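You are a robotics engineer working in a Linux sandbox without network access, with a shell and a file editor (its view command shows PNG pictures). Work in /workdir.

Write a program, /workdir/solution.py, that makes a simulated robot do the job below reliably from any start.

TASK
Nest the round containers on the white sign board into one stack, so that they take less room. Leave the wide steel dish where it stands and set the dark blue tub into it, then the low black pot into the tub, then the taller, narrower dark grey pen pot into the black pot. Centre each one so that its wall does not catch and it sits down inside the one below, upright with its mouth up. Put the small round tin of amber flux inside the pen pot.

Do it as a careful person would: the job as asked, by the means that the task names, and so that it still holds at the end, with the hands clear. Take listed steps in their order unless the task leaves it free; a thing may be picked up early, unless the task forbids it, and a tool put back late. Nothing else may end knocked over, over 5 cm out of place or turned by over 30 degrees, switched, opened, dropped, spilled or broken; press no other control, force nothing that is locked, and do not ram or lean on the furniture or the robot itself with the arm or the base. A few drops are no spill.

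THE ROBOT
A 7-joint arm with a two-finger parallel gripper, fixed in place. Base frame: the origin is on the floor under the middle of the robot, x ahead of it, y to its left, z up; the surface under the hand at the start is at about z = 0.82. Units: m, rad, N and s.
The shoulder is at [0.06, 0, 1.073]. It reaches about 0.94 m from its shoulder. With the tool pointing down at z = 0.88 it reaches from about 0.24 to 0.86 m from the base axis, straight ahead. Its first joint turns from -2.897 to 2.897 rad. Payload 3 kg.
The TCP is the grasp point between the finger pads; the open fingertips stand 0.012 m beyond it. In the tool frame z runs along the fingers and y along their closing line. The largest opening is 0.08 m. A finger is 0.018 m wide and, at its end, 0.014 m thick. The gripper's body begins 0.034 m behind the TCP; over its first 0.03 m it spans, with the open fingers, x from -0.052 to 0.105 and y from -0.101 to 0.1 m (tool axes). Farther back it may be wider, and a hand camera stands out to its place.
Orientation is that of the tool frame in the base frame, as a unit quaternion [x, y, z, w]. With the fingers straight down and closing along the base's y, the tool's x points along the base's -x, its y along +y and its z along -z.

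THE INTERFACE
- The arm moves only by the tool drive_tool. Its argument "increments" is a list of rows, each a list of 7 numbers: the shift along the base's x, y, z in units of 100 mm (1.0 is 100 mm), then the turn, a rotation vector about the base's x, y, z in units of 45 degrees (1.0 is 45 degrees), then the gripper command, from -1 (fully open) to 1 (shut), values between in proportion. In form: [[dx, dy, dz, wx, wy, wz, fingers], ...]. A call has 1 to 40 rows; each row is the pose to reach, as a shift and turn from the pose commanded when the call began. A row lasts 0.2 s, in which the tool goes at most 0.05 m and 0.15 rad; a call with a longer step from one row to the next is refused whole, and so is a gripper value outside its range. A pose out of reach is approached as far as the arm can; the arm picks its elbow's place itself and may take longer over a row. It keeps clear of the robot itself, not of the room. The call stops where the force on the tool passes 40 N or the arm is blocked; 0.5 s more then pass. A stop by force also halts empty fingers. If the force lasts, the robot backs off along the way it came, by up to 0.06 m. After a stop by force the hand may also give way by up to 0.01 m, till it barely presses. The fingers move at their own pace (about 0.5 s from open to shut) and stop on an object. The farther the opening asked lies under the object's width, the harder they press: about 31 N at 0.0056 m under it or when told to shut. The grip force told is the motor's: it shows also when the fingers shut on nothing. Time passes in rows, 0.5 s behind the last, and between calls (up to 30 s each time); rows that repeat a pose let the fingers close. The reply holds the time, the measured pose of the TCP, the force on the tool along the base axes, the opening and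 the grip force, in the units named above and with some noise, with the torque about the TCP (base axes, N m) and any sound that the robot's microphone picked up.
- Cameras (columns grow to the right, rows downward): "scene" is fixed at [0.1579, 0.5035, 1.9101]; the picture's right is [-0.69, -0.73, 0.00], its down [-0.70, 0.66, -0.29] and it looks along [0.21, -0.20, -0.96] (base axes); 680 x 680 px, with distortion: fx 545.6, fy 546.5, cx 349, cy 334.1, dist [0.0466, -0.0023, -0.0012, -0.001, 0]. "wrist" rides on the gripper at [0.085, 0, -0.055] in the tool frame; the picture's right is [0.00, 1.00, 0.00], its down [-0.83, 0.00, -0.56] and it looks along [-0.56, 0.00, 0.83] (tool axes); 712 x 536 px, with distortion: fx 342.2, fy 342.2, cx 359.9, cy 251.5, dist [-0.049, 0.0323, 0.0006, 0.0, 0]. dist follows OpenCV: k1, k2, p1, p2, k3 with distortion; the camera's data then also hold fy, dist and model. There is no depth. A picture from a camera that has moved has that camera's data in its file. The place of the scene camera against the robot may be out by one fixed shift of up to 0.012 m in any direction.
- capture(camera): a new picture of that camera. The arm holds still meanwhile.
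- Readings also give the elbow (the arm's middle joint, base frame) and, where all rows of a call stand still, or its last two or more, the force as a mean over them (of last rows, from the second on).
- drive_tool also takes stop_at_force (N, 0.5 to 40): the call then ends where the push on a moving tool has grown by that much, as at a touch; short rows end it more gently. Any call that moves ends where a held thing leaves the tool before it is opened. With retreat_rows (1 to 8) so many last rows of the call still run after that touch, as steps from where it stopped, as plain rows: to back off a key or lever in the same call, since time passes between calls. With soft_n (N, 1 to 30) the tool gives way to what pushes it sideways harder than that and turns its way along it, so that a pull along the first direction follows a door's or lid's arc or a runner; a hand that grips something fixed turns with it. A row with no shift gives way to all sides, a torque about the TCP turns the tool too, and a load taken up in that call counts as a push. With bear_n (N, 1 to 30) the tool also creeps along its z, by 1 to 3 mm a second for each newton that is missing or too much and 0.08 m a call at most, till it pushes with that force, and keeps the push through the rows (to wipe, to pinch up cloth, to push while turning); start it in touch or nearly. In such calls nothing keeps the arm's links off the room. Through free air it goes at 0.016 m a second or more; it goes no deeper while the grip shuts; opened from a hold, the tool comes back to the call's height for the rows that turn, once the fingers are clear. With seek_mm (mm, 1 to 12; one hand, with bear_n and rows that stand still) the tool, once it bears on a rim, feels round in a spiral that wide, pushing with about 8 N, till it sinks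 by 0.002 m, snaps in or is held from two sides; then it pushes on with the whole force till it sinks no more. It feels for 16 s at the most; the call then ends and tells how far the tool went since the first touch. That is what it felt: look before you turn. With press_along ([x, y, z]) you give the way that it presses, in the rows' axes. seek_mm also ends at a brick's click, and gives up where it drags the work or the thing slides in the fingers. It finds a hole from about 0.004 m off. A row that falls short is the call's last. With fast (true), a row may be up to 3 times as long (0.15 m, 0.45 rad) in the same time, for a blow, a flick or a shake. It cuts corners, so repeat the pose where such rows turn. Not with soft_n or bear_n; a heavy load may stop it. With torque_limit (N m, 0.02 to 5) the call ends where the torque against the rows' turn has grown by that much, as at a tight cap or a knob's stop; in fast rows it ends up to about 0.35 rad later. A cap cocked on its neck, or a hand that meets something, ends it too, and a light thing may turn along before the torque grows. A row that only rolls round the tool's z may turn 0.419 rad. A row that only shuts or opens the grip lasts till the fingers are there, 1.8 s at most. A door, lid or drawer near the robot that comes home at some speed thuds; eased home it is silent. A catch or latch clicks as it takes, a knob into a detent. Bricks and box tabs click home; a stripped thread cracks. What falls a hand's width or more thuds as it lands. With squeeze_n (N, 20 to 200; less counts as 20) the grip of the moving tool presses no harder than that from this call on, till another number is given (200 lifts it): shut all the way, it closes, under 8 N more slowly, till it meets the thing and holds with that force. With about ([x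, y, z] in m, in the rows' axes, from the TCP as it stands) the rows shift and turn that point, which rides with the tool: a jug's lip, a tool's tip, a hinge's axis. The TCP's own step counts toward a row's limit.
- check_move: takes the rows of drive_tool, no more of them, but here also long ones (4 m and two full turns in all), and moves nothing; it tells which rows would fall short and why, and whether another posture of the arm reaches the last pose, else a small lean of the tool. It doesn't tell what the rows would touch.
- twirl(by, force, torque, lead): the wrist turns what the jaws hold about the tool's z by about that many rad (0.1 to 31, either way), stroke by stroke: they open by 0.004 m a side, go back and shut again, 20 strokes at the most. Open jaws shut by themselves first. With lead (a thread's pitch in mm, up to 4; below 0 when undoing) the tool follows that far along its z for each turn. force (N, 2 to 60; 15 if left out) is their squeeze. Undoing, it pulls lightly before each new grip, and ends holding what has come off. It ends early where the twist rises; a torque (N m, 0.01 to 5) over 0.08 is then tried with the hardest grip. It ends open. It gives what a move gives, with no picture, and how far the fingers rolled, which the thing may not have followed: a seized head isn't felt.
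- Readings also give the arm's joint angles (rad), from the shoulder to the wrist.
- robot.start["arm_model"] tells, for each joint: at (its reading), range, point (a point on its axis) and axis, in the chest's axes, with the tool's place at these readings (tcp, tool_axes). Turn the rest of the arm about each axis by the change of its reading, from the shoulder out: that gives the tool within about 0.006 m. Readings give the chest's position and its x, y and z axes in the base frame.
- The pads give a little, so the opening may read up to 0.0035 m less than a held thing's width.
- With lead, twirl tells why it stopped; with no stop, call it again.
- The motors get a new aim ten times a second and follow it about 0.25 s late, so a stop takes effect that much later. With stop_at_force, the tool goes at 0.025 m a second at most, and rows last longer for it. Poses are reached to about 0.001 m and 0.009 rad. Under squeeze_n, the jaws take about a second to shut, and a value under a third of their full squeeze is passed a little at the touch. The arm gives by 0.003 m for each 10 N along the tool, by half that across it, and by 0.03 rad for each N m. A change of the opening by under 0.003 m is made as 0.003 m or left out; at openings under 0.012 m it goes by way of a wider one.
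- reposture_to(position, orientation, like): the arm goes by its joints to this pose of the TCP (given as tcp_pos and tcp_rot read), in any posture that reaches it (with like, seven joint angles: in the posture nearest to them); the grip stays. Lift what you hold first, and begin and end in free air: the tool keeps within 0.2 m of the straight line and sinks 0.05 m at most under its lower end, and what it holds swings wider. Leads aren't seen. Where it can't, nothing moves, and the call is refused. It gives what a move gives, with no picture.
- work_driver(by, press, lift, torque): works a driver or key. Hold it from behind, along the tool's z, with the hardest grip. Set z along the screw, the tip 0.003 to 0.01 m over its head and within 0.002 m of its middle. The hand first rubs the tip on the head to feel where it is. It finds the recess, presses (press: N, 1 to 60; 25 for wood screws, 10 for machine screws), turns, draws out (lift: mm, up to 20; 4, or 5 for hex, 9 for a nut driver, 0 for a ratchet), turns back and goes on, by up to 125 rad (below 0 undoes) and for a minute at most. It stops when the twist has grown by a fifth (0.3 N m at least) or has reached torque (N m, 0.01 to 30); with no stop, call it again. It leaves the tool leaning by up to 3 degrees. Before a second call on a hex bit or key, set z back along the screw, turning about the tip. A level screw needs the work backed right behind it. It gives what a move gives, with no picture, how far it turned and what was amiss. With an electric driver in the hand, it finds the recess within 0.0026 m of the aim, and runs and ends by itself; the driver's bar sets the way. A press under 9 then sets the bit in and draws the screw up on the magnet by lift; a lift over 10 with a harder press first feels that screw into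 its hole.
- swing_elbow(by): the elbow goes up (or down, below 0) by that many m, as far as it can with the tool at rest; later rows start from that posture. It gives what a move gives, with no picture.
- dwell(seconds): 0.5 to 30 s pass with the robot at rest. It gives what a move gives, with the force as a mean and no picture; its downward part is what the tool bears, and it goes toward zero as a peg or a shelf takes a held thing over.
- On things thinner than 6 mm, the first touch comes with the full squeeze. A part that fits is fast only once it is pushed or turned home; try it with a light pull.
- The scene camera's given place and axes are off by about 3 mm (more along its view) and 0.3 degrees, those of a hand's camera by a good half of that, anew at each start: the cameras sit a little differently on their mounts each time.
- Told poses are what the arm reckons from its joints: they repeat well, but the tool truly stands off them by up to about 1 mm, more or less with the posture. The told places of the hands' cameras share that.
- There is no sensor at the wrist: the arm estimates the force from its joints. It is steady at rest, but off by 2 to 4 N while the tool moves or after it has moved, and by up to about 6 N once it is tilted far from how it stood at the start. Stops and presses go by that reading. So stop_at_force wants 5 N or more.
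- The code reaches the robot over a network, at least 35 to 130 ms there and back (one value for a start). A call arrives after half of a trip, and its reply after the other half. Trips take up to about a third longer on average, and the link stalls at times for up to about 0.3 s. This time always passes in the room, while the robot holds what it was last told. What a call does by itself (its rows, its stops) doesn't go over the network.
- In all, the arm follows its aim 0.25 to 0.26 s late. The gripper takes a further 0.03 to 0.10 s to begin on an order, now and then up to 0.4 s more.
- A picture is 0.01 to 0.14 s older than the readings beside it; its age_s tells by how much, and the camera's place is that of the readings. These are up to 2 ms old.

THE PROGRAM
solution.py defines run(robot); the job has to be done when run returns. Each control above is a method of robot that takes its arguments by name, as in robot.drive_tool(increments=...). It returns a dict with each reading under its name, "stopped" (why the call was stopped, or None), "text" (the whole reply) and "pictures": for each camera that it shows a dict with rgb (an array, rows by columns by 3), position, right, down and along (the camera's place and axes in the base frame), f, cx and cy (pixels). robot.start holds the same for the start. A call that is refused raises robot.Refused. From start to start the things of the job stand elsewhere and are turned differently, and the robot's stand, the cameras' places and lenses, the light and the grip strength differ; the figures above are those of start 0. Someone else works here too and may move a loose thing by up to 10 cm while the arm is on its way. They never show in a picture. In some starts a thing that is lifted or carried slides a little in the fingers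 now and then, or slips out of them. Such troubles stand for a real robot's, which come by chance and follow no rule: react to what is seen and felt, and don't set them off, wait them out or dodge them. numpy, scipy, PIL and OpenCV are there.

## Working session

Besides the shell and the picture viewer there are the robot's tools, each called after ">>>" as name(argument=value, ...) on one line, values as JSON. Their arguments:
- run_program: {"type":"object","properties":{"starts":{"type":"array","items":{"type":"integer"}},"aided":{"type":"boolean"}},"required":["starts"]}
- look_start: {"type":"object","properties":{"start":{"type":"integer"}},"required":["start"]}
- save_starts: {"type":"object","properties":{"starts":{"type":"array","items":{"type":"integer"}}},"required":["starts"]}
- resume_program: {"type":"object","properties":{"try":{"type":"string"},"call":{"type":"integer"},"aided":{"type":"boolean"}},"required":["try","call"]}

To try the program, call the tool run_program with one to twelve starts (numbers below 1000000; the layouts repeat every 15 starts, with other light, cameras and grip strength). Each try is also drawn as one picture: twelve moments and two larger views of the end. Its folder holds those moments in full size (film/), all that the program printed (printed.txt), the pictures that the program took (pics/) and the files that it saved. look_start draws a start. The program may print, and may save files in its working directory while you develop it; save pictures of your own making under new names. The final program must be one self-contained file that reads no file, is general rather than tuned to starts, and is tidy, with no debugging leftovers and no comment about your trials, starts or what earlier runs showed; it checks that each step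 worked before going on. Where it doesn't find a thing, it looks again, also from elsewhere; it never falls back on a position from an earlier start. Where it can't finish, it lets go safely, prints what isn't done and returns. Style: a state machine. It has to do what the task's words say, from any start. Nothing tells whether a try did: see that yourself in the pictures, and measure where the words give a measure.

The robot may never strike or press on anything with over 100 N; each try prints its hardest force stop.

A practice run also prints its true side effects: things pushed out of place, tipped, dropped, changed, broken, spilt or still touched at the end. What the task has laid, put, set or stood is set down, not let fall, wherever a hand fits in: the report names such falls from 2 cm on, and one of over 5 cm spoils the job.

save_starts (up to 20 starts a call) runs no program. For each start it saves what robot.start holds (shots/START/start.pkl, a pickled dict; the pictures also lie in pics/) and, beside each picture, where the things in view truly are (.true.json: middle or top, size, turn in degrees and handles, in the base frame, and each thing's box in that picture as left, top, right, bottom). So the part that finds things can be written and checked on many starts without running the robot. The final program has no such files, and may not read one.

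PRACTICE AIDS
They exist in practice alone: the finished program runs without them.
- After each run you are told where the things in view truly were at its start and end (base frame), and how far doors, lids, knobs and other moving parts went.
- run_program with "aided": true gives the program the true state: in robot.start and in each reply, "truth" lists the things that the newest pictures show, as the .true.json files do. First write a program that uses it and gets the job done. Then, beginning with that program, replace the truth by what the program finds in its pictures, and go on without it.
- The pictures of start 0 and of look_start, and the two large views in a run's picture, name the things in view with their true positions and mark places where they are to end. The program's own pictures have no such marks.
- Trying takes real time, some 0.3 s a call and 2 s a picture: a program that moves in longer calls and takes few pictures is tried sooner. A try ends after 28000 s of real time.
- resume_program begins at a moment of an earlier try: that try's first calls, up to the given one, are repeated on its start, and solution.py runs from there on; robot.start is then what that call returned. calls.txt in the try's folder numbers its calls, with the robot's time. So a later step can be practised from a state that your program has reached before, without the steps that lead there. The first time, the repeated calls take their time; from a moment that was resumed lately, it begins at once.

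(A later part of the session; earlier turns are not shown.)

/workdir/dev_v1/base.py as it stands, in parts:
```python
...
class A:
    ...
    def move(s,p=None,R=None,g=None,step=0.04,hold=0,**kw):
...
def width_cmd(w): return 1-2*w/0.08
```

```bash
cd /workdir; cat dev/p1_vision.py
```

```text
"""Nest a tub, a black pot and a pen pot in a steel dish, and put a tin of flux in the pen pot.

Each thing is found by its round rim and pinched by its wall. Just before it is set down, the hand
camera measures both the held rim and the rim that is to take it.
"""
from dataclasses import dataclass, replace
from enum import Enum, auto

import cv2
import numpy as np
from scipy.optimize import least_squares
from scipy.spatial.transform import Rotation

BOARD_Z = 0.82
UP = np.array([0.0, 0.0, 1.0])
SHOULDER = np.array([0.06, 0.0, 1.073])
FINGERTIP = 0.012
OFFSETS = np.arange(-60, 60.1, 0.5)   # pixels across an edge, at which it is looked for
SPOKES_PER_PIECE = 5

# The side of a finger that faces the hand camera: its tool x, and its edges as (from the pad, tool z) twice.
FINGER_FACE = 0.009
FINGER_EDGES = ((0.009, -0.0045, 0.009, 0.0075), (0.014, -0.0045, 0.014, 0.007), (0.002, 0.0092, 0.008, 0.0092),
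                (0.003, -0.0058, 0.007, -0.0058), (0.016, -0.007, 0.0235, -0.019), (0.0085, -0.007, 0.0155, -0.019))


# ---------------------------------------------------------------- the things

@dataclass(frozen=True)
class Edge:
    """A round edge that shows in pictures. Its far and its near side lie at these depths under the top."""
    radius: float
    far: float
    near: float
    amber: bool = False        # it shows by its colour, not by its brightness


@dataclass(frozen=True)
class Kind:
    """A round container. Lengths are in m, angles in rad."""
    name: str
    height: float
    radius: float              # outside, at the mouth
    foot_radius: float
    edges: tuple
    seat: float = 0.0          # how far its top stands over the top of the one that it is nested in
    held_width: float = 0.005  # what the fingers close on
    pinch_radius: float = 0.0  # the middle of the wall where it is pinched; 0 if it is taken across
    pinch_depth: float = 0.0   # how far the fingertips reach down the wall
    wall_lean: float = 0.0     # the wall's outward slope there
    finger_room: float = 0.0   # how far from the middle it is set down, so that the outer finger can open


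DISH = Kind("steel dish", 0.042, 0.075, 0.066, (Edge(0.0744, 0.0, 0.0),))
TUB = Kind("blue tub", 0.047, 0.070, 0.054, (Edge(0.0694, -0.001, -0.0015),),
           0.019, 0.005, 0.066, 0.0125, 0.44)
POT = Kind("black pot", 0.054, 0.050, 0.038, (Edge(0.0495, 0.001, 0.001),),
           0.011, 0.005, 0.0465, 0.014, 0.25, 0.003)
PEN_POT = Kind("pen pot", 0.098, 0.040, 0.040,
               (Edge(0.0405, 0.0, 0.0061), Edge(0.0378, 0.0065, 0.0), Edge(0.0407, 0.0874, 0.0957)),
               0.069, 0.005, 0.038, 0.022)
TIN = Kind("tin of flux", 0.016, 0.026, 0.026, (Edge(0.0226, 0.0022, 0.0, True), Edge(0.0259, 0.0, 0.0158)),
           -0.078, 0.05, 0.0, 0.0135)
KINDS = (DISH, TUB, POT, PEN_POT, TIN)


@dataclass(frozen=True)
class Thing:
    """A container at a place: the middle of its mouth, and the way that the mouth faces."""
    kind: Kind
    top: np.ndarray
    axis: np.ndarray

    @property
    def foot(self):
        return self.top - self.axis * self.kind.height

    @property
    def middle(self):
        return self.top - self.axis * self.kind.height / 2

    @property
    def tilt(self):
        return float(np.arccos(np.clip(self.axis[2], -1, 1)))

    def moved(self, rot, shift):
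        return Thing(self.kind, rot @ self.top + shift, rot @ self.axis)

    def outline(self):
        """Points round the mouth and round the foot."""
        out = spokes(self.axis, 24)
        return np.vstack([self.top + out * self.kind.radius, self.foot + out * self.kind.foot_radius])


def unit(v):
    return v / np.maximum(np.linalg.norm(v, axis=-1, keepdims=True), 1e-12)


def spokes(axis, count):
    """Unit vectors spread evenly round an axis."""
    a = unit(np.cross([0.0, 1.0, 0.0] if abs(axis[1]) < 0.9 else UP, axis))
    angles = np.arange(count)[:, None] * 2 * np.pi / count
    return np.cos(angles) * a + np.sin(angles) * np.cross(axis, a)


def turn(rotvec):
    return Rotation.from_rotvec(rotvec).as_matrix()


def lattice(*axes):
    """All combinations of the given values, one to a row."""
    return np.stack(np.meshgrid(*axes, indexing="ij"), -1).reshape(-1, len(axes))


# ---------------------------------------------------------------- pictures

class View:
    """A picture with its camera, and a mask of the pixels that are not hidden by the hand or its load."""

    def __init__(self, picture, shift=0.0):
        self.position = np.asarray(picture["position"], float) + shift
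        self.axes = np.array([picture["right"], picture["down"], picture["along"]], float)
        self.focal = np.array([picture["f"], picture.get("fy", picture["f"])], float)
        self.centre = np.array([picture["cx"], picture["cy"]], float)
        self.dist = picture.get("dist", np.zeros(5))
        rgb = cv2.GaussianBlur(np.asarray(picture["rgb"], np.float32), (0, 0), 0.7)
        grey = rgb.mean(2)
        white = np.median(rgb[grey >= np.percentile(grey, 70)], axis=0)
        self.rgb = rgb / white
        self.grey = self.rgb.mean(2)
        red, blue = self.rgb[..., 0], self.rgb[..., 2]
        self.warmth = (red - blue) / (red + blue + 0.1)
        self.free = np.ones(grey.shape, np.float32)

    def project(self, points):
        local = (points - self.position) @ self.axes.T
        flat = np.clip(local[..., :2] / np.maximum(local[..., 2:], 1e-4), -3, 3)
        x, y = flat[..., 0], flat[..., 1]
        k1, k2, p1, p2, k3 = self.dist
        r2 = x * x + y * y
        gain = 1 + r2 * (k1 + r2 * (k2 + r2 * k3))
        bent = np.stack([x * gain + 2 * p1 * x * y + p2 * (r2 + 2 * x * x),
                         y * gain + 2 * p2 * x * y + p1 * (r2 + 2 * y * y)], -1)
        return bent * self.focal + self.centre

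    def hide(self, points):
        """Mask the convex body that these points span."""
        hull = cv2.convexHull(np.clip(self.project(points), -5000, 5000).astype(np.int32))
        cv2.fillConvexPoly(self.free, hull, 0)
        cv2.polylines(self.free, [hull], True, 0, 7)

    def hide_arm(self, reading):
        """Mask the arm, as a chain of thick links from the shoulder to the tool."""
        tcp = np.array(reading["tcp_pos"])
        back = -Rotation.from_quat(reading["tcp_rot"]).as_matrix()[:, 2]
        chain = [SHOULDER - 0.35 * UP, SHOULDER, np.array(reading["elbow"]), tcp + 0.25 * back, tcp + 0.08 * back]
        ball = unit(lattice(*[np.linspace(-1, 1, 4)] * 3)) * 0.09
        for a, b in zip(chain, chain[1:]):
            self.hide(np.vstack([a + ball, b + ball]))

    def seen(self, image, points):
        """The image's values at those of the points that are in plain view."""
        pixels = self.project(points)
        return sample(image, pixels)[sample(self.free, pixels) > 0.99]


def sample(image, pixels):
    """The image's values at pixel places of any shape; zero outside the image."""
    rows = pixels.reshape(-1, pixels.shape[-2], 2).astype(np.float32)
    values = cv2.remap(image, rows, None, cv2.INTER_LINEAR)
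    return values.reshape(pixels.shape[:-1] + image.shape[2:])


def slopes(image):
    return np.dstack([cv2.Sobel(image, cv2.CV_32F, 1, 0), cv2.Sobel(image, cv2.CV_32F, 0, 1)]) / 8


def rings(view, image, middle, axis, radii):
    """The image's values on rings round a middle, as far as they are in plain view."""
    return view.seen(image, np.vstack([middle + spokes(axis, 48) * radius for radius in radii]))


def has_its_colour(view, thing):
    """Whether the inside of a rim is as blue as the tub's, or as amber as the flux, just where it should be."""
    warmth = rings(view, view.warmth, thing.top, thing.axis, thing.kind.edges[0].radius * np.array([0.75, 0.82, 0.89]))
    if len(warmth) < 60:
        return False
    if thing.kind is TUB:
        return np.mean(warmth < -0.1) > 0.3
    return np.median(warmth) > 0.3 if thing.kind is TIN else True


def stands_on_board(view, thing):
    """Whether the shades in and round a level rim are those of this kind of thing on the white board."""
    kind = thing.kind
    mouth = kind.edges[0].radius * np.array([0.2, 0.4, 0.6, 0.78])
    inside, warmth = (rings(view, image, thing.top, UP, mouth) for image in (view.grey, view.warmth))
    halo = rings(view, view.grey, thing.top, UP, [kind.radius + 0.007])
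    board = rings(view, view.grey, np.array([*thing.top[:2], BOARD_Z]), UP, (0.095, 0.115))
    if len(inside) < 60 or min(len(halo), len(board)) < 15:
        return False
    white = np.percentile(board, 75)
    if np.percentile(board, 60) < 0.5 or np.percentile(halo, 70) < 0.4 * white:
        return False
    shade = np.median(inside) / white
    if kind is TIN:
        return shade > 0.2
    if kind is TUB:
        return shade < 0.5
    if kind is POT:
        return np.percentile(inside, 85) < 0.25 * white
    if kind is DISH:
        return shade > 0.25 and np.mean(warmth < -0.12) < 0.08
    floor = rings(view, view.grey, thing.foot, UP, (0.01, 0.02, 0.028))
    return len(floor) > 30 and np.percentile(floor, 80) < 0.6 * white and shade > 0.1 and np.mean(warmth < -0.1) < 0.3


def ring_map(view, image, xs, ys, level, radius):
    """For each place of a grid, how well the picture's edges follow a level ring round it, from 0 to 1."""
    cell = xs[0, 1] - xs[0, 0]
    pixels = view.project(np.dstack([xs, ys, np.full_like(xs, level)]))
    free = cv2.erode(sample(view.free, pixels), np.ones((5, 5))) > 0.99
    gx, gy = np.moveaxis(slopes(sample(image, pixels)), -1, 0)
    gain = free / (gx * gx + gy * gy + (12 * cell) ** 2)
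    half = int(radius / cell) + 5
    u, v = np.meshgrid(*[np.arange(-half, half + 1, dtype=np.float32)] * 2)
    ring = np.exp(-0.5 * ((np.hypot(u, v) * cell - radius) / 0.0015) ** 2)
    ring, angle = ring / ring.sum(), 2 * np.arctan2(v, u)
    return sum(cv2.filter2D((field * gain).astype(np.float32), -1, ring * wave(angle), borderType=cv2.BORDER_CONSTANT)
               for field, wave in ((gx * gx - gy * gy, np.cos), (2 * gx * gy, np.sin)))


def detect(view, kind, level, middle, reach):
    """Level rims of a kind's size, within reach of a middle, as upright things; the clearest first."""
    rim = kind.edges[0]
    depth = (rim.far + rim.near) / 2
    steps = np.arange(-reach - kind.radius, reach + kind.radius, 0.002 if reach > 0.3 else 0.001)
    xs, ys = np.meshgrid(middle[0] + steps, middle[1] + steps)
    image = view.warmth * 2 if rim.amber else np.log(view.grey + 0.1)
    score = ring_map(view, image, xs, ys, level - depth, rim.radius - 0.0007)
    if kind is PEN_POT:
        foot = ring_map(view, image, xs, ys, level - kind.height + depth, kind.foot_radius)
        score = (score + cv2.dilate(foot, np.ones((3, 3)))) / 2
    span = np.hypot(xs - SHOULDER[0], ys - SHOULDER[1])
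    peaks = (score >= cv2.dilate(score, np.ones((15, 15)))) & (score > 0.45) & (span > 0.2) & (span < 1.0)
    order = np.argsort(-score[peaks])
    return [Thing(kind, np.array([x, y, level]), UP) for x, y in zip(xs[peaks][order], ys[peaks][order])]


def edge_pixels(view, thing, out):
    """Where the thing's edges show at the given spokes, and their outward normals, each shaped (edge, spoke, 2)."""
    beyond = (out @ (thing.top - view.position))[:, None]
    points = np.array([thing.top + out * edge.radius - thing.axis * np.where(beyond > -edge.radius, edge.far, edge.near)
                       for edge in thing.kind.edges])
    pixels = view.project(points)
    normals = unit(view.project(points + 1e-4 * np.cross(thing.axis, out)) - pixels)[..., ::-1] * [1, -1]
    return pixels, normals * np.sign(np.sum(normals * (pixels - pixels.mean(1, keepdims=True))))


def edge_scans(view, thing, out):
    """The picture's slope along the normal of each piece of edge, and how clear its peaks are, from 0 to 1."""
    pixels, normals = edge_pixels(view, thing, out)
    scans = pixels[:, :, None] + normals[:, :, None] * OFFSETS[:, None]
    pieces = (-1, SPOKES_PER_PIECE, len(OFFSETS))
    rises, peaks = [], []
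    for edge, scan in zip(thing.kind.edges, scans):
        profile = sample(view.warmth if edge.amber else view.grey, scan).reshape(pieces).mean(1)
        free = cv2.erode(sample(view.free, scan).reshape(pieces).min(1), np.ones((1, 7))) > 0.99
        rise = np.gradient(cv2.GaussianBlur(profile, (9, 1), 1.2), OFFSETS, axis=1)
        rise = (np.maximum(-rise, 0) if edge.amber else np.abs(rise)) * free
        faint = 0.03 if edge.amber else 0.004 + 0.04 * cv2.blur(profile, (17, 1))
        rises.append(rise)
        peaks.append(((rise > np.roll(rise, 1, 1)) & (rise >= np.roll(rise, -1, 1))) * rise / (rise + faint))
    return np.vstack(rises), np.vstack(peaks).astype(np.float32)


def nearest_edges(view, thing, out):
    """For each piece of edge, the offset of the nearest clear edge in the picture, and how far to trust it."""
    rise, peaks = edge_scans(view, thing, out)
    weight = peaks * np.exp(-0.5 * (OFFSETS / 1.5) ** 2)
    rows, at = np.arange(len(weight)), np.clip(weight.argmax(1), 1, len(OFFSETS) - 2)
    before, peak, after = (rise[rows, at + k] for k in (-1, 0, 1))
    offset = OFFSETS[at] + 0.25 * np.clip((after - before) / np.maximum(2 * peak - before - after, 1e-9), -1, 1)
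    return offset, np.where(weight[rows, at] > 0.12, peaks[rows, at], 0)


def fit_rim(view, guess, pivot, spread):
    """Fit a thing's round edges to the picture.

    The guess may be off by a shift and by a tilt about the pivot; spread gives the usual size of
    each (x, y, z, tilt). Returns the fitted thing and the share of its visible edges that were found.
    """
    spread = np.array([*spread, spread[-1]], float)
    tilt_axes = spokes(guess.axis, 4)[:2]
    first_spokes = spokes(guess.axis, 72 * SPOKES_PER_PIECE)

    def posed(x):
        rot = turn((x[3:] * spread[3:]) @ tilt_axes)
        thing = Thing(guess.kind, pivot + rot @ (guess.top - pivot) + x[:3] * spread[:3], rot @ guess.axis)
        return thing, first_spokes @ rot.T

    def linearised(x):
        """The middles of the pieces of edge, and how each unknown moves them along their normals."""
        thing, out = posed(x)
        out = out[SPOKES_PER_PIECE // 2::SPOKES_PER_PIECE]
        pixels, normals = (a.reshape(-1, 2) for a in edge_pixels(view, thing, out))
        moves = []
        for step in np.eye(5) * 0.02:
            thing, out = posed(x + step)
            moved = edge_pixels(view, thing, out[SPOKES_PER_PIECE // 2::SPOKES_PER_PIECE])[0].reshape(-1, 2)
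            moves.append(np.sum((moved - pixels) * normals, -1) / 0.02)
        return pixels, np.array(moves)

    x, cloud = np.zeros(5), np.vstack([np.zeros(5), np.random.default_rng(0).normal(size=(20000, 5))])
    for size, blur in ((1.3, 2.5), (0.5, 1.6), (0.15, 1.0)):
        peaks = edge_scans(view, *posed(x))[1]
        near = np.max([np.roll(peaks, k, 1) * np.exp(-0.5 * (k * 0.5 / blur) ** 2) for k in range(-12, 13)], axis=0)
        index = np.rint((size * cloud @ linearised(x)[1] - OFFSETS[0]) * 2).astype(int).clip(0, len(OFFSETS) - 1)
        votes = near[np.arange(len(near)), index].sum(1)
        x = x + size * cloud[np.argmax(votes - 0.15 * np.sum((x + size * cloud) ** 2, 1))]

    for _ in range(3):
        offset, trust = nearest_edges(view, *posed(x))
        pixels, moves = linearised(x)
        step = least_squares(lambda d: np.r_[np.arcsinh((d @ moves - offset) / 0.4) * trust, x + d], np.zeros(5)).x
        x = x + step
    found = (trust > 0.25) & (np.abs(step @ moves - offset) < 1.0)
    visible = sample(view.free, pixels[None]) > 0.99
    return posed(x)[0], float(found.sum() / max(visible.sum(), visible.size / 4))


def camera_shift(view, position, rot, opening):
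    """How far the hand camera sits off its told place (tool axes), and how clearly the fingers show it."""
    lines = [np.linspace([FINGER_FACE, side * (opening / 2 + u0), z0], [FINGER_FACE, side * (opening / 2 + u1), z1], 8)
             for side in (-1, 1) for u0, z0, u1, z1 in FINGER_EDGES]
    points, along = np.vstack(lines), np.vstack([np.gradient(line, axis=0) for line in lines])

    def pixels(local):
        return view.project(position + local @ rot.T)

    normal = unit(pixels(points + along) - pixels(points))[:, ::-1] * [1, -1]
    gradient = slopes(cv2.GaussianBlur(view.grey, (0, 0), 0.6))
    best = np.zeros(3)
    for step, count in ((0.0006, 13), (0.00025, 4), (0.00008, 4)):
        trials = best + lattice(*[np.arange(-count, count + 1) * step] * 3)
        rise = np.sum(sample(gradient, pixels(points - trials[:, None])) * normal, -1)
        rise = np.abs(rise.reshape(len(trials), len(lines), -1).mean(2))
        score = np.mean(rise / (rise + 0.02), axis=1)
        best = trials[np.argmax(score)]
    return best, float(score.max())
```

```bash
cd /workdir; cat dev/p2_motion.py
```

```text
# ---------------------------------------------------------------- the hand and the arm

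DOWN = np.diag([-1.0, 1.0, -1.0])
BODY = lattice(np.linspace(-0.052, 0.105, 9), np.linspace(-0.101, 0.101, 11), [-0.034, -0.064, -0.11])
PAD = 0.008   # from the middle of a finger's pad to its tip
UPPER_ARM, FOREARM = 0.3266, 0.3928
HEADINGS = np.radians(np.arange(-90, 181, 10))   # of the hand against its bearing, which the wrist allows


@dataclass(frozen=True)
class Pose:
    """The tool's place and axes in the base frame."""
    position: np.ndarray
    rot: np.ndarray

    def carry(self, local):
        return self.position + local @ self.rot.T

    def shifted(self, shift):
        return Pose(self.position + shift, self.rot)

    def at_height(self, z):
        return self.shifted(UP * (z - self.position[2]))

    def backed(self, distance):
        return self.shifted(-distance * self.rot[:, 2])

    def polar(self):
        """Bearing and distance from the shoulder, height, and heading, pitch and roll against that bearing."""
        bearing = bearing_of(self.position)
        heading, pitch, roll = Rotation.from_matrix(turn(-bearing * UP) @ self.rot @ DOWN).as_euler("ZYX")
        heading = (heading + 2.3) % (2 * np.pi) - 2.3
        return np.array([bearing, span_of(self.position), self.position[2], heading, pitch, roll])

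    @staticmethod
    def from_polar(bearing, span, z, *angles):
        position = np.array([SHOULDER[0] + span * np.cos(bearing), SHOULDER[1] + span * np.sin(bearing), z])
        return Pose(position, turn(bearing * UP) @ Rotation.from_euler("ZYX", angles).as_matrix() @ DOWN)


def bearing_of(point):
    return float(np.arctan2(point[1] - SHOULDER[1], point[0] - SHOULDER[0]))


def span_of(point):
    return float(np.linalg.norm((point - SHOULDER)[:2]))


def gap_between(a, b):
    """The level distance between two points."""
    return float(np.linalg.norm((a - b)[:2]))


def turn_onto(a, b):
    """The smallest rotation that takes one unit vector to another."""
    return turn(unit(np.cross(a, b)) * np.arccos(np.clip(a @ b, -1, 1)))


def finger(side, opening):
    """The corners of a finger, in tool axes."""
    profile = ((0, FINGERTIP), (0.014, FINGERTIP), (0.014, -0.004), (0, -0.004), (0.025, -0.019), (0.025, -0.036),
               (0.008, -0.036))
    return np.array([[x, side * (opening / 2 + u), z] for x in (-0.01, 0.01) for u, z in profile])


def fingers(opening):
    return np.vstack([finger(-1, opening), finger(1, opening)])


def clearance(points, things):
    """The least distance from these points to the things, each taken as a full cylinder."""
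    least = 1.0
    for thing in things:
        offset = points - thing.middle
        along = offset @ thing.axis
        beside = np.linalg.norm(offset - along[:, None] * thing.axis, axis=1) - thing.kind.radius
        least = min(least, np.maximum(beside, np.abs(along) - thing.kind.height / 2).min())
    return float(least)


def room(points, things):
    """The least distance from these points to the things and to the board."""
    return min(clearance(points, things), points[:, 2].min() - BOARD_Z)


def strain(pose):
    """How awkward a pose is for the arm: near 0 when easy, infinite when out of reach."""
    tool = pose.rot[:, 2]
    ray = pose.position - SHOULDER
    wrist = ray - 0.207 * tool - 0.088 * unit(ray - tool * (ray @ tool))
    stretch = np.linalg.norm(wrist)
    heading = pose.polar()[3]
    if not (0.22 < stretch < 0.714 and HEADINGS[0] - 0.1 < heading < HEADINGS[-1] + 0.1):
        return np.inf
    line = wrist / stretch
    dip = np.arccos((FOREARM ** 2 + stretch ** 2 - UPPER_ARM ** 2) / (2 * FOREARM * stretch)) + 0.21
    forearm = line * np.cos(dip) - unit(UP - line * line[2]) * np.sin(dip)
    bend = np.arccos(np.clip(forearm @ tool, -1, 1))
    return (max(stretch - 0.68, 0) / 0.02) ** 2 + (max(0.32 - stretch, 0) / 0.05) ** 2 \
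        + (max(0.6 - bend, 0) / 0.2) ** 2 + 0.05 * heading ** 2


def awkwardness(pose, others):
    """The arm's strain, plus a price for bringing the hand's body near to anything."""
    gap = room(pose.carry(BODY), others)
    return np.inf if gap < 0.004 else strain(pose) + (max(0.03 - gap, 0) / 0.012) ** 2


@dataclass(frozen=True)
class Grasp:
    """A way to take a thing: by the wall to one side of its middle (-1 or 1 along the tool's y), or across it (0)."""
    heading: float
    side: int
    pitch: float = 0.0   # about the fingers' closing line
    lean: float = 0.0    # outward, beyond the wall's own slope

    def pose(self, thing):
        kind = thing.kind
        level = turn_onto(UP, thing.axis) @ turn(self.heading * UP) @ DOWN
        outward = self.side * level[:, 1]
        square = turn(np.cross(thing.axis, outward) * (kind.wall_lean + self.lean)) @ level
        rot = turn(square[:, 1] * self.pitch) @ square
        corner = PAD * np.cos(self.pitch) + FINGER_FACE * abs(np.sin(self.pitch))
        pad = thing.top + outward * kind.pinch_radius + square[:, 2] * (kind.pinch_depth - corner)
        return Pose(pad - rot[:, 2] * (FINGERTIP - PAD), rot)


def look_pose(point, height):
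    """A pose of the hand at this height from which its camera has the point in the middle of the picture."""
    span = np.clip(span_of(point), 0.31, 0.72)
    sight = np.arctan2(span_of(point) - span + 0.085, height + 0.055 - point[2])
    return Pose.from_polar(bearing_of(point), span, height, 0.0, -max(sight - 0.5, 0.0) * 1.3, 0.0)


def arc(start, goal, count):
    """Poses on a way that swings round the robot's base, starting and ending gently."""
    a, b = start.polar(), goal.polar()
    shares = np.arange(1, count + 1) / count
    return [Pose.from_polar(*(a + (b - a) * s)) for s in 0.6 * shares + 0.4 * (0.5 - 0.5 * np.cos(np.pi * shares))]


class Arm:
    """The robot's controls in terms of poses and openings."""

    def __init__(self, robot):
        self.robot = robot
        self.reading = robot.start
        self.command = -1.0
        self.camera_shift = np.zeros(3)

    @property
    def pose(self):
        return Pose(np.array(self.reading["tcp_pos"], float), Rotation.from_quat(self.reading["tcp_rot"]).as_matrix())

    @property
    def opening(self):
        return self.reading["width"]

    def is_at(self, pose):
        here = self.pose
        return (np.linalg.norm(here.position - pose.position) < 0.005
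                and Rotation.from_matrix(here.rot @ pose.rot.T).magnitude() < 0.05)

    def rows(self, poses):
        here = self.pose
        return [[*((p.position - here.position) * 10).tolist(),
                 *(Rotation.from_matrix(p.rot @ here.rot.T).as_rotvec() * 4 / np.pi).tolist(), self.command]
                for p in poses]

    def follow(self, poses, **options):
        """Drive through the poses; False if the robot stopped short."""
        for first in range(0, len(poses), 40):
            self.reading = self.robot.drive_tool(increments=self.rows(poses[first:first + 40]), **options)
            if self.reading["stopped"]:
                return False
        return True

    def slide(self, goal, step=0.03, **options):
        """Go in a straight line, so far each row."""
        here = self.pose
        shift, spin = goal.position - here.position, Rotation.from_matrix(goal.rot @ here.rot.T).as_rotvec()
        count = int(max(np.linalg.norm(shift) / step, np.linalg.norm(spin) / 0.1)) + 1
        return self.follow([Pose(here.position + shift * s, turn(spin * s) @ here.rot)
                            for s in np.arange(1, count + 1) / count], **options)

    def swing(self, goal, step=0.035):
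        """Go round the base, which keeps the arm clear of itself and the wrist within its range."""
        way = [self.pose] + arc(self.pose, goal, 20)
        length = max(np.linalg.norm(b.position - a.position) for a, b in zip(way, way[1:]))
        spin = max(Rotation.from_matrix(b.rot @ a.rot.T).magnitude() for a, b in zip(way, way[1:]))
        return self.follow(arc(self.pose, goal, int(20 * max(length / step, spin / 0.12)) + 1))

    def set_opening(self, opening):
        self.command = float(1 - opening / 0.04)

    def grip(self, opening):
        self.set_opening(opening)
        self.follow([self.pose] * 3)

    def hand_view(self, picture=None):
        """A picture from the hand camera, with the hand masked."""
        pose = self.pose
        view = View(picture or self.robot.capture(camera="wrist")["pictures"]["wrist"], pose.rot @ self.camera_shift)
        for side in (-1, 1):
            view.hide(pose.carry(finger(side, self.opening)))
        view.hide(pose.carry(lattice([-0.03, 0.02], [-0.1, 0.1], [-0.036])))
        return view

    def scene_view(self, picture=None):
        """A picture from the scene camera, with the arm masked."""
        view = View(picture or self.robot.capture(camera="scene")["pictures"]["scene"])
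        view.hide_arm(self.reading)
        return view
```

```bash
cd /workdir; cat dev/p3_job.py; cat dev/p9_dev.py; cat dev/build.sh
```

```text
# ---------------------------------------------------------------- the job

class State(Enum):
    SURVEY = auto()
    INSPECT = auto()
    SIGHT = auto()
    REACH = auto()
    GRIP = auto()
    LIFT = auto()
    CARRY = auto()
    ALIGN = auto()
    LOWER = auto()
    RELEASE = auto()
    PUT_BACK = auto()
    RECOVER = auto()
    GIVE_UP = auto()
    PARK = auto()
    END = auto()


WIDE = 0.08                        # the largest opening
ASTRIDE, LET_GO = 0.018, 0.0075    # openings beyond the held width
FOUND = 0.6                        # the share of a thing's edges that a picture has to show
MAX_TRIES = 8                      # at one thing
MAX_STEPS = 200                    # of the state machine


class Job:
    """The state machine. Each state is a method that returns the next state."""

    def __init__(self, robot):
        self.robot = robot
        self.arm = Arm(robot)
        self.seen = {}         # kind -> the thing where it was last seen
        self.ruled_out = []    # things that a closer look didn't bear out
        self.stack = [DISH]    # what is nested so far, from the bottom up
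        self.grasps = []       # those tried on the next kind, the present one last
        self.catches = 0       # how often the held thing has caught on the way down
        self.load = None       # the held thing, in tool axes
        self.origin = None     # a free place on the board for it
        self.heading = None    # of the hand, for setting it down
        self.shifts = []       # measurements of the hand camera's offset
        self.trouble = None

    def run(self):
        state, steps = State.SURVEY, 0
        while state is not State.END:
            steps += 1
            if steps == MAX_STEPS:
                state = self.fail("the job took too many steps")
            try:
                state = getattr(self, state.name.lower())()
            except self.robot.Refused as refusal:
                self.trouble = f"a move was refused ({refusal})"
                state = State.END if state in (State.GIVE_UP, State.PARK) else State.GIVE_UP
        left = [kind.name for kind in KINDS if kind not in self.stack]
        if left or self.trouble:
            print(f"Not done: {self.trouble}. Still to be nested: {', '.join(left) or 'nothing'}.")
        else:
            print("Done: the tub, the black pot and the pen pot are nested in the dish, with the tin inside.")

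    def fail(self, trouble):
        self.trouble = trouble
        return State.GIVE_UP

    # ------------------------------------------------------------ what is where

    @property
    def kind(self):
        """The kind that is next to go on the stack."""
        return KINDS[len(self.stack)]

    @property
    def base(self):
        return self.seen[self.stack[-1]]

    def others(self, *kinds):
        return [thing for kind, thing in self.seen.items() if kind not in kinds]

    def standing(self):
        return self.others(self.load.kind) if self.load else self.others()

    def held(self, pose=None):
        pose = pose or self.arm.pose
        return self.load.moved(pose.rot, pose.position)

    def holding(self):
        return abs(self.arm.opening - self.kind.held_width) < 0.004

    def on_board(self, view, kind, middle=(0.3, 0.15), reach=0.8):
        """The likeliest thing of a kind that stands free on the board in this view, or None."""
        taken = [self.seen[k] for k in KINDS[:KINDS.index(kind)] if k in self.seen] \
            + [thing for thing in self.ruled_out if thing.kind is kind and reach > 0.3]
        for thing in detect(view, kind, BOARD_Z + kind.height, middle, reach):
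            if (has_its_colour(view, thing) and stands_on_board(view, thing)
                    and all(gap_between(thing.top, other.top) > other.kind.radius for other in taken)):
                return thing
        return None

    def glance(self, kinds, picture=None):
        """Note where the scene camera shows these kinds; returns those that it doesn't show."""
        view, missing = self.arm.scene_view(picture), []
        for kind in kinds:
            thing = self.on_board(view, kind)
            if not thing:
                missing.append(kind)
            elif kind not in self.seen or gap_between(thing.top, self.seen[kind].top) > 0.025:
                self.seen[kind] = thing
        return missing

    def search(self, kinds):
        """Look for these kinds with both cameras, from one place after another; returns those still missing."""
        here = bearing_of(self.arm.pose.position)
        for bearing in sorted((-0.1, 0.5, 1.1, 1.7), key=lambda b: abs(b - here)):
            if not kinds:
                break
            self.travel(Pose.from_polar(bearing, 0.45, 1.2, 0.0, 0.0, 0.0))
            view = self.arm.hand_view()
            found = {kind: thing for kind in kinds if (thing := self.on_board(view, kind))}
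            self.seen.update(found)
            kinds = [kind for kind in kinds if kind not in found]
            kinds = kinds and self.glance(kinds)
        return kinds

    def look_at(self, point):
        """Bring the open, empty hand over a point and take a picture, which also serves to place the camera."""
        self.arm.set_opening(WIDE)
        pose = look_pose(point, max(point[2] + 0.09, BOARD_Z + 0.13))
        while room(pose.carry(BODY), self.others()) < 0.07 and pose.position[2] < 1.2:
            pose = look_pose(point, pose.position[2] + 0.01)
        self.travel(pose)
        picture = self.robot.capture(camera="wrist")["pictures"]["wrist"]
        self.place_camera(picture)
        return self.arm.hand_view(picture)

    def place_camera(self, picture):
        pose = self.arm.pose
        shift, clarity = camera_shift(View(picture), pose.position, pose.rot, self.arm.opening)
        if clarity > 0.55:
            self.shifts.append(shift)
            self.arm.camera_shift = np.median(self.shifts, axis=0)

    def sight_closely(self, kind):
        """Measure a thing that stands on the board from nearby; False if it isn't about where it was seen."""
        for _ in range(3):
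            expected = self.seen[kind]
            view = self.look_at(expected.top)
            guess = self.on_board(view, kind, expected.top, 0.14)
            if not guess:
                self.ruled_out.append(expected)
                return False
            self.seen[kind], support = fit_rim(view, guess, guess.top, (0.002, 0.002, 0.0015, 0.015))
            if support > FOUND and gap_between(guess.top, expected.top) < 0.03:
                return True
        return False

    def in_stack(self, view, expected):
        """A thing of the expected kind at about the expected place in the stack, or None."""
        kind = expected.kind
        for guess in [expected] + detect(view, kind, expected.top[2], expected.top, 0.04)[:2]:
            thing, support = fit_rim(view, guess, guess.foot, (0.002, 0.002, 0.0015, 0.02))
            if support > FOUND and abs(thing.top[2] - expected.top[2]) < 0.005 and has_its_colour(view, thing):
                return thing
        return None

    def measure_load(self, view):
        """Fit the held thing in the picture and mask it there; False if it doesn't show in the fingers."""
        pose = self.arm.pose
        fits = [fit_rim(view, self.held(), pose.position, spread)
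                for spread in ((0.001, 0.001, 0.002, 0.04), (0.003, 0.003, 0.005, 0.12))]
        thing, support = fits[1] if fits[1][1] > fits[0][1] + 0.03 else fits[0]
        if support < FOUND - 0.1:
            return False
        self.load = thing.moved(pose.rot.T, -pose.rot.T @ pose.position)
        view.hide(thing.outline())
        return True

    # ------------------------------------------------------------ moving about

    def hand_points(self):
        """Points on the fingers and on what they hold, in tool axes."""
        return np.vstack([fingers(self.arm.opening)] + ([self.load.outline()] if self.load else []))

    def travel(self, goal):
        """Rise no more than is needed to clear all things, swing over, and come down at the goal."""
        start, points = self.arm.pose, np.vstack([BODY, self.hand_points()])
        for height in np.arange(min(start.position[2], goal.position[2], 1.19), 1.2, 0.01):
            a, b = (p.at_height(max(height, p.position[2])) for p in (start, goal))
            way = np.vstack([p.carry(points) for p in [a] + arc(a, b, 30)])
            if clearance(way, self.standing()) > (0.018 if self.load else 0.04) and way[:, 2].min() > BOARD_Z + 0.045:
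                break
        return ((a.position[2] - start.position[2] < 0.002 or self.arm.slide(a)) and self.arm.swing(b)
                and (b.position[2] - goal.position[2] < 0.002 or self.arm.slide(goal, 0.02)))

    def setting_pose(self, heading, target):
        """The pose that holds the load upright with the middle of its mouth at the target."""
        rot = turn(heading * UP) @ DOWN
        rot = turn_onto(rot @ self.load.axis, UP) @ rot
        return Pose(target - rot @ self.load.top, rot)

    def nesting_pose(self, heading):
        """The pose that has the load seated in the stack, or as deep in its mouth as the fingers go."""
        base, kind = self.base, self.load.kind
        inward = turn(heading * UP) @ DOWN[:, 1] * np.sign(self.load.top[1])
        pose = self.setting_pose(heading, base.top + UP * kind.seat + inward * kind.finger_room)
        if kind is TIN:
            return pose.shifted(UP * (base.top[2] + 0.002 - pose.carry(fingers(kind.held_width))[:, 2].min()))
        return pose

    def hover_pose(self, heading):
        pose = self.nesting_pose(heading)
        return pose.shifted(UP * (self.base.top[2] + 0.022 - pose.carry(self.hand_points())[:, 2].min()))

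    # ------------------------------------------------------------ the states

    def survey(self):
        pictures = self.robot.start["pictures"]
        self.place_camera(pictures["wrist"])
        missing = self.search(self.glance(KINDS, pictures["scene"]))
        return self.fail("the steel dish wasn't found") if DISH in missing else State.INSPECT

    def inspect(self):
        """Look into the stack: is the next thing seated there, and does the stack stand where it stood?"""
        kind, base = self.kind, self.base
        seat = Thing(kind, base.top + base.axis * kind.seat, base.axis)
        view = self.look_at(base.top + UP * max(kind.seat, 0))
        thing = self.grasps and self.in_stack(view, seat)
        if thing:
            self.seen[kind] = thing
            if gap_between(thing.top, base.top) > (0.016 if kind is TIN else 0.008):
                return State.REACH
            self.stack.append(kind)
            self.grasps = []
            return State.PARK if kind is TIN else State.SIGHT
        thing = self.in_stack(view, base)
        if thing:
            self.seen[base.kind] = thing
            return State.SIGHT
        if base.kind is DISH and (self.sight_closely(DISH) or not self.search([DISH]) and self.sight_closely(DISH)):
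            return State.SIGHT
        return self.fail(f"the {base.kind.name} wasn't found in the stack")

    def sight(self):
        self.glance(KINDS[len(self.stack):])
        for _ in range(3):
            if self.kind in self.seen and self.sight_closely(self.kind):
                self.origin = replace(self.seen[self.kind], axis=UP)
                return State.REACH
            self.seen.pop(self.kind, None)
            if self.search([self.kind]):
                break
        return self.fail(f"the {self.kind.name} wasn't found standing on the board")

    def reach(self):
        """Choose the easiest grasp, go just over it, and make sure that the thing is still there."""
        kind, thing = self.kind, self.seen[self.kind]
        if len(self.grasps) == MAX_TRIES:
            return self.fail(f"the {kind.name} couldn't be nested in {MAX_TRIES} tries")
        others, opening = self.others(kind), kind.held_width + ASTRIDE

        def cost(grasp):
            pose = grasp.pose(thing)
            tried = sum(old.side == grasp.side and np.cos(old.heading - grasp.heading) > 0.9 for old in self.grasps)
            return awkwardness(pose, others) + strain(pose.backed(0.035)) / 2 + tried / 2 \
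                + (grasp.lean / 0.12) ** 2 + (grasp.pitch / 0.25) ** 2 \
                + (clearance(pose.carry(fingers(opening)), others) < 0.006) * 20

        headings = bearing_of(thing.top) + HEADINGS
        if kind is TIN:
            options = [Grasp(heading, 0, pitch) for heading in headings for pitch in np.arange(-0.6, 0.61, 0.06)]
        else:
            options = [Grasp(heading, side, 0.0, lean) for heading in headings for side in (-1, 1)
                       for lean in np.arange(0, 0.4, 0.06)]
        grasp = min(options, key=cost)
        if cost(grasp) == np.inf:
            return self.fail(f"the {kind.name} is out of reach")
        self.grasps.append(grasp)
        self.arm.set_opening(opening)
        above = grasp.pose(thing).backed(kind.pinch_depth + 0.012)
        if not (self.travel(above.backed(0.03)) and self.arm.slide(above, 0.015) and self.arm.is_at(above)):
            return State.RECOVER
        found, support = fit_rim(self.arm.hand_view(), thing, thing.top, (0.001, 0.001, 0.0007, 0.01))
        if support < FOUND - 0.1 or gap_between(found.top, thing.top) > 0.004:
            return State.RECOVER
        self.seen[kind] = found
        return State.GRIP

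    def grip(self):
        kind, thing, grasp = self.kind, self.seen[self.kind], self.grasps[-1]
        pose = grasp.pose(thing)
        self.arm.slide(pose.backed(kind.pinch_depth + 0.004), 0.01)
        if not self.arm.slide(pose, 0.004, stop_at_force=7):
            self.arm.slide(self.arm.pose.backed(0.002))
            if np.linalg.norm(self.arm.pose.position - pose.position) > 0.005:
                return State.RECOVER
        self.arm.grip(0.0)
        if not self.holding():
            return State.RECOVER
        square = replace(grasp, lean=0.0).pose(thing)
        self.load, self.catches = thing.moved(square.rot.T, -square.rot.T @ square.position), 0
        return State.LIFT

    def lift(self):
        self.arm.slide(self.arm.pose.shifted(UP * 0.025), 0.008)
        if not self.holding():
            return State.RECOVER
        return State.CARRY if self.measure_load(self.arm.hand_view()) else State.PUT_BACK

    def carry(self):
        others = self.others(self.kind, *self.stack)

        def cost(heading):
            return awkwardness(self.nesting_pose(heading), others) + strain(self.hover_pose(heading)) \
                + 0.1 * (heading - bearing_of(self.base.top) - self.arm.pose.polar()[3]) ** 2

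        self.heading = min(bearing_of(self.base.top) + HEADINGS, key=cost)
        if cost(self.heading) == np.inf:
            return State.PUT_BACK
        arrived = self.travel(self.hover_pose(self.heading))
        if not self.holding():
            return State.RECOVER
        return State.ALIGN if arrived else State.PUT_BACK

    def align(self):
        """Measure the load and the rim under it in one picture, and centre the one over the other."""
        for _ in range(5):
            view = self.arm.hand_view()
            if not self.holding():
                return State.RECOVER
            if not self.measure_load(view):
                return State.PUT_BACK
            base, support = fit_rim(view, self.base, self.base.top, (0.001, 0.001, 0.0005, 0.005))
            if support < FOUND - 0.1:
                return State.PUT_BACK
            self.seen[base.kind] = base
            here, goal = self.arm.pose, self.hover_pose(self.heading)
            off = np.linalg.norm((self.held(goal).outline() - self.held(here).outline())[:, :2], axis=1).max()
            self.arm.slide(goal, 0.01)
            if off < 0.003:
                return State.LOWER
        return State.PUT_BACK

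    def lower(self):
        seat = self.nesting_pose(self.heading)
        if self.kind is TIN:
            self.arm.slide(seat, 0.004, stop_at_force=5)
        elif self.arm.slide(seat.shifted(UP * 0.008), 0.005, stop_at_force=6):
            self.arm.slide(seat.shifted(UP * -0.008), 0.0015, stop_at_force=8 if self.kind is PEN_POT else 5)
        if not self.holding():
            return State.RECOVER
        if self.arm.pose.position[2] - seat.position[2] < 0.007:
            return State.RELEASE
        self.arm.slide(self.hover_pose(self.heading), 0.01)
        self.catches += 1
        return State.ALIGN if self.catches < 3 else State.PUT_BACK

    def release(self):
        self.seen[self.kind], self.load = self.held(), None
        self.arm.grip(self.kind.held_width + LET_GO)
        self.arm.slide(self.arm.pose.backed(0.04), 0.01)
        return State.INSPECT

    def put_back(self):
        """Stand the load where it came from, so that it can be taken anew."""
        heading = bearing_of(self.origin.top) + self.arm.pose.polar()[3]
        pose = self.setting_pose(heading, self.origin.top)
        self.travel(pose.shifted(UP * 0.025))
        self.arm.slide(pose.shifted(UP * -0.01), 0.002, stop_at_force=5)
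        return State.RECOVER

    def recover(self):
        if self.load:
            self.seen[self.kind] = replace(self.origin, top=np.array([*self.held().top[:2], self.origin.top[2]]))
        self.load = None
        self.arm.grip(self.kind.held_width + ASTRIDE)
        self.arm.slide(self.arm.pose.backed(0.04), 0.015)
        return State.INSPECT

    def give_up(self):
        if self.load and self.holding():
            self.put_back()
            self.recover()
        return State.PARK

    def park(self):
        self.arm.set_opening(WIDE)
        bearing, span = self.arm.pose.polar()[:2]
        self.travel(Pose.from_polar(bearing, np.clip(span, 0.4, 0.6), 1.15, 0.0, 0.0, 0.0))
        return State.END


def run(robot):
    Job(robot).run()


# ======================= practice-only logging =======================
import pickle as _pk, sys as _sys, builtins as _bi
_LOG=[]
def _log(*a): _LOG.append(' '.join(str(x) for x in a))
_NM={DISH:'dish',TUB:'tub',POT:'scrap pot',PEN_POT:'pen pot',TIN:'tin of'}
_G={'truth':{}, 'fits':[], 'state':'', 'pic':None, 'npic':0, 'pics':{}, 't':0}
def _tr(kind):
    for n,t in _G['truth'].items():
        if _NM[kind] in n: return t
class _Rob:
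    def __init__(s,r): s.r=r; s.start=r.start; s.Refused=r.Refused
    def __getattr__(s,n): return getattr(s.r,n)
    def capture(s,camera):
        x=s.r.capture(camera=camera)
        _G['truth']={t['name']:t for t in x.get('truth',[])}
        L=[]
        for k in KINDS:
            t=_tr(k)
            if t:
                o=_G.setdefault('old',{}).get(k); n=(t['centre'],t['tilt'],t['foot_top_z'])
                if o!=n: L.append('%s %s tilt %s z %s'%(k.name,*n))
                _G['old'][k]=n
        if L: _log('  TRUE',' | '.join(L))
        return x
    def drive_tool(s,**k):
        x=s.r.drive_tool(**k); _G['t']=x['time']
        q=x['joint angles']
        _log('   mv n=%d %s p=%s w=%.4f F=%s q=%s %s'%(len(k['increments']),k.get('stop_at_force',''),x['tcp_pos'],x['width'],x['contact_force'],[round(a,2) for a in q],('STOP '+x['stopped'][:90]) if x['stopped'] else ''))
        extra=[l for l in x['text'].split('\n') if l.split(':')[0] not in ('time','tcp_pos','tcp_rot','contact_force','mean force','torque','width','grip_force','joint angles','elbow','chest position','chest axes',"joints allow a turn about the tool's z of") and not l.startswith('stopped')]
        if extra: _log('   TEXT',extra)
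        return x
_fit=fit_rim
_vinit=View.__init__
def _vi(s,picture,shift=0.0):
    _vinit(s,picture,shift); s.pic=picture; s.shift=shift
View.__init__=_vi
def fit_rim(view,guess,pivot,spread):
    th,sup=_fit(view,guess,pivot,spread)
    t=_tr(guess.kind); mid=(th.top+th.foot)/2
    e='' if t is None else 'err=%s ttilt=%s'%(np.round((mid-t['centre'])*1000,1),t['tilt'])
    _log('  FIT#%d %s %s sup=%.2f top=%s tilt=%.1f d=%s %s'%(len(_G['fits']),_G['state'],guess.kind.name,sup,np.round(th.top,4),np.degrees(th.tilt),np.round((th.top-guess.top)*1000,1),e))
    key=id(view.pic['rgb'])
    if key not in _G['pics']: _G['pics'][key]=view.pic
    _G['fits'].append(dict(pic=view.pic,shift=view.shift,free=np.packbits(view.free>0.5),state=_G['state'],kind=guess.kind.name,guess=(guess.top,guess.axis),pivot=pivot,spread=spread,res=(th.top,th.axis,sup),truth=t,reading={k:_G['job'].arm.reading[k] for k in('tcp_pos','tcp_rot','width')}))
    return th,sup
def _wrap(name):
    f=getattr(Job,name)
    def g(s):
        _G['state']=name; _log('STATE',name,KINDS[min(len(s.stack),4)].name,'t=%.0f'%_G['t'])
        r=f(s)
        if name=='reach' and s.grasps: _log('  grasp',np.round(list(vars(s.grasps[-1]).values()),2),'shift',np.round(s.arm.camera_shift*1000,1))
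        return r
    setattr(Job,name,g)
for _s in State:
    if hasattr(Job,_s.name.lower()): _wrap(_s.name.lower())
def run(robot):
    _LOG.clear(); _G['fits'].clear(); _G['old']={}
    j=Job(_Rob(robot)); _G['job']=j
    try: j.run()
    finally:
        _pk.dump(_G['fits'],open('fits.pkl','wb')); open('log.txt','w').write('\n'.join(_LOG)+'\n')
#!/bin/bash
cd /workdir
cat dev/p1_vision.py dev/p2_motion.py dev/p3_job.py > solution.py
[ "$1" = final ] || cat dev/p9_dev.py >> solution.py
python3 -m py_compile solution.py && rm -rf __pycache__ && echo built
```

```bash
cd /workdir; cat solution.py; ls; ls runs 2>/dev/null | tail -5
```

```text
import numpy as np, pickle
from scipy.spatial.transform import Rotation as Rot
def down(yaw, tilt=0.0):
    # camera looks toward heading yaw; tilt>0 leans the fingers toward the heading
    R0=np.diag([-1.,1.,-1.])
    return Rot.from_euler('z',yaw).as_matrix()@Rot.from_euler('y',-tilt).as_matrix()@R0
class A:
    def __init__(s,robot):
        s.r=robot; s.last=robot.start; s.g=-1.0; s.log=[]
        s.p=np.array(s.last['tcp_pos']); s.R=Rot.from_quat(s.last['tcp_rot']).as_matrix()
    def meas(s): return np.array(s.last['tcp_pos']),Rot.from_quat(s.last['tcp_rot']).as_matrix()
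    def move(s,p=None,R=None,g=None,step=0.04,hold=0,**kw):
        p=s.p if p is None else np.array(p,float); R=s.R if R is None else R
        if g is not None: s.g=g
        d=p-s.p; w=Rot.from_matrix(R@s.R.T).as_rotvec()
        n=max(1,int(np.ceil(max(np.linalg.norm(d)/step,np.linalg.norm(w)/0.13))))
        rows=[list(d*k/n*10)+list(w*k/n/(np.pi/4))+[s.g] for k in range(1,n+1)]
        rows+= [rows[-1]]*hold
        s.last=s.r.drive_tool(increments=[[float(x) for x in r] for r in rows],**kw)
        if s.last['stopped']: s.p,s.R=s.meas()
        else: s.p,s.R=p,R
        l=s.last
        print('mv',np.round(p,4),'->',l['tcp_pos'],l['tcp_rot'],'F',l['contact_force'],'T',l['torque'],'w',l['width'],l['grip_force'],l['stopped'],'t',l['time'],list(l.get('pictures',{}) or {}))
        return l
    def cap(s,c='wrist',tag=''):
        r=s.r.capture(camera=c); r['tag']=tag; s.log.append(r); return r
    def save(s): pickle.dump(s.log,open('log.pkl','wb'))
def truth(r,name):
    for t in r['truth']:
        if name in t['name']: return t
def width_cmd(w): return 1-2*w/0.08
def run(robot):
    a=A(robot); a.g=1.0
    a.move(a.p+[0,0,-0.012]); a.move(g=width_cmd(0.02),hold=3); a.move(a.p+[0,0,0.08])
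dev
dev_v1
pics
runs
shots
solution.py
start0
018_start12
018_start13
018_start6
018_start7
018_start9
```

>>> resume_program(try="018_start7", call=21, aided=true)

```text
start 7: the program ran to its end; ended at 29 s after 3 calls; force stops 0; side effects: none; picture: runs/019_start7/film.png
truly, at the start (base frame, m): blue plastic tub middle [0.463, 0.131, 0.844], turned -55.0 degrees; steel parts dish middle [0.366, 0.281, 0.841], turned -48.0 degrees; black scrap pot middle [0.708, 0.443, 0.847], turned 22.0 degrees; pen pot middle [0.115, 0.648, 0.869], turned 138.0 degrees; tin of rosin flux middle [0.46, 0.762, 0.828], turned -135.0 degrees; black smartphone side button middle [0.532, 0.437, 0.825], slid to -0.0 (shut 0.0, open 0.001); self-adhesive light strip middle [0.688, 0.066, 0.829], its own corners [[0.67, 0.041, 0.821], [0.838, 0.407, 0.823], [0.838, 0.407, 0.829], [0.672, 0.036, 0.821]], 98% lying open; blue backing liner middle [0.689, 0.067, 0.829], its own corners [[0.63, 0.023, 0.826], [0.837, 0.408, 0.823], [0.837, 0.408, 0.829], [0.632, 0.02, 0.822]], 99% lying open; curled blue liner scrap middle [0.618, -0.046, 0.834], its own corners [[0.693, -0.073, 0.837], [0.618, -0.002, 0.829], [0.619, 0.002, 0.827], [0.689, -0.07, 0.837]], 66% lying open; black smartphone middle [0.506, 0.474, 0.825], turned -89.0 degrees
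truly, at the end (base frame, m): blue plastic tub middle [0.364, 0.281, 0.857], turned -32.0 degrees; steel parts dish middle [0.366, 0.281, 0.841], turned -48.0 degrees; black scrap pot middle [0.708, 0.443, 0.847], turned 22.0 degrees; pen pot middle [0.115, 0.648, 0.869], turned 138.0 degrees; tin of rosin flux middle [0.46, 0.762, 0.828], turned -135.0 degrees; black smartphone side button middle [0.532, 0.437, 0.825], slid to -0.0 (shut 0.0, open 0.001); black smartphone middle [0.506, 0.474, 0.825], turned -89.0 degrees; self-adhesive light strip middle [0.688, 0.066, 0.829], its own corners [[0.67, 0.041, 0.821], [0.838, 0.407, 0.823], [0.838, 0.407, 0.829], [0.672, 0.036, 0.821]], 98% lying open; blue backing liner middle [0.689, 0.067, 0.829], its own corners [[0.63, 0.023, 0.826], [0.837, 0.408, 0.823], [0.837, 0.408, 0.829], [0.632, 0.02, 0.822]], 99% lying open; curled blue liner scrap middle [0.618, -0.046, 0.834], its own corners [[0.693, -0.073, 0.837], [0.618, -0.002, 0.829], [0.619, 0.002, 0.827], [0.689, -0.07, 0.837]], 66% lying open; silver foil pouch middle [0.568, 0.585, 0.825]
truly, parts that move: black smartphone side button slides from 0 (shut) to 1 (open) mm: -0 at the start, -0 to -0 on the way, -0 at the end
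mv [0.4003 0.2263 0.9171] -> [0.4007, 0.2263, 0.9173] [-0.275, 0.933, 0.221, -0.073] F [-0.8, 0.8, 0.7] T [-0.44, -0.24, -0.15] w 0.0065 35.0 None t 26.9 []
mv [0.4003 0.2263 0.9171] -> [0.4006, 0.2263, 0.9171] [-0.275, 0.933, 0.221, -0.073] F [-0.8, 0.5, 1.2] T [-0.37, -0.17, -0.08] w 0.0206 0.1 None t 28.5 []
mv [0.4003 0.2263 0.9971] -> [0.4008, 0.2259, 0.997] [-0.274, 0.934, 0.22, -0.069] F [-1.9, -0.2, 0.1] T [-0.32, -0.07, -0.22] w 0.0206 0.1 None t 29.4 []
```

```bash
cd /workdir; cat dev/base.py > solution.py; cat >> solution.py <<'EOF'
def run(robot):
    a=A(robot); a.g=1.0
    a.move(a.p+[0,0,0.02]); a.move(g=width_cmd(0.06),hold=3); a.move(a.p+[0,0,0.08])
EOF
```

```text
(no output)
```

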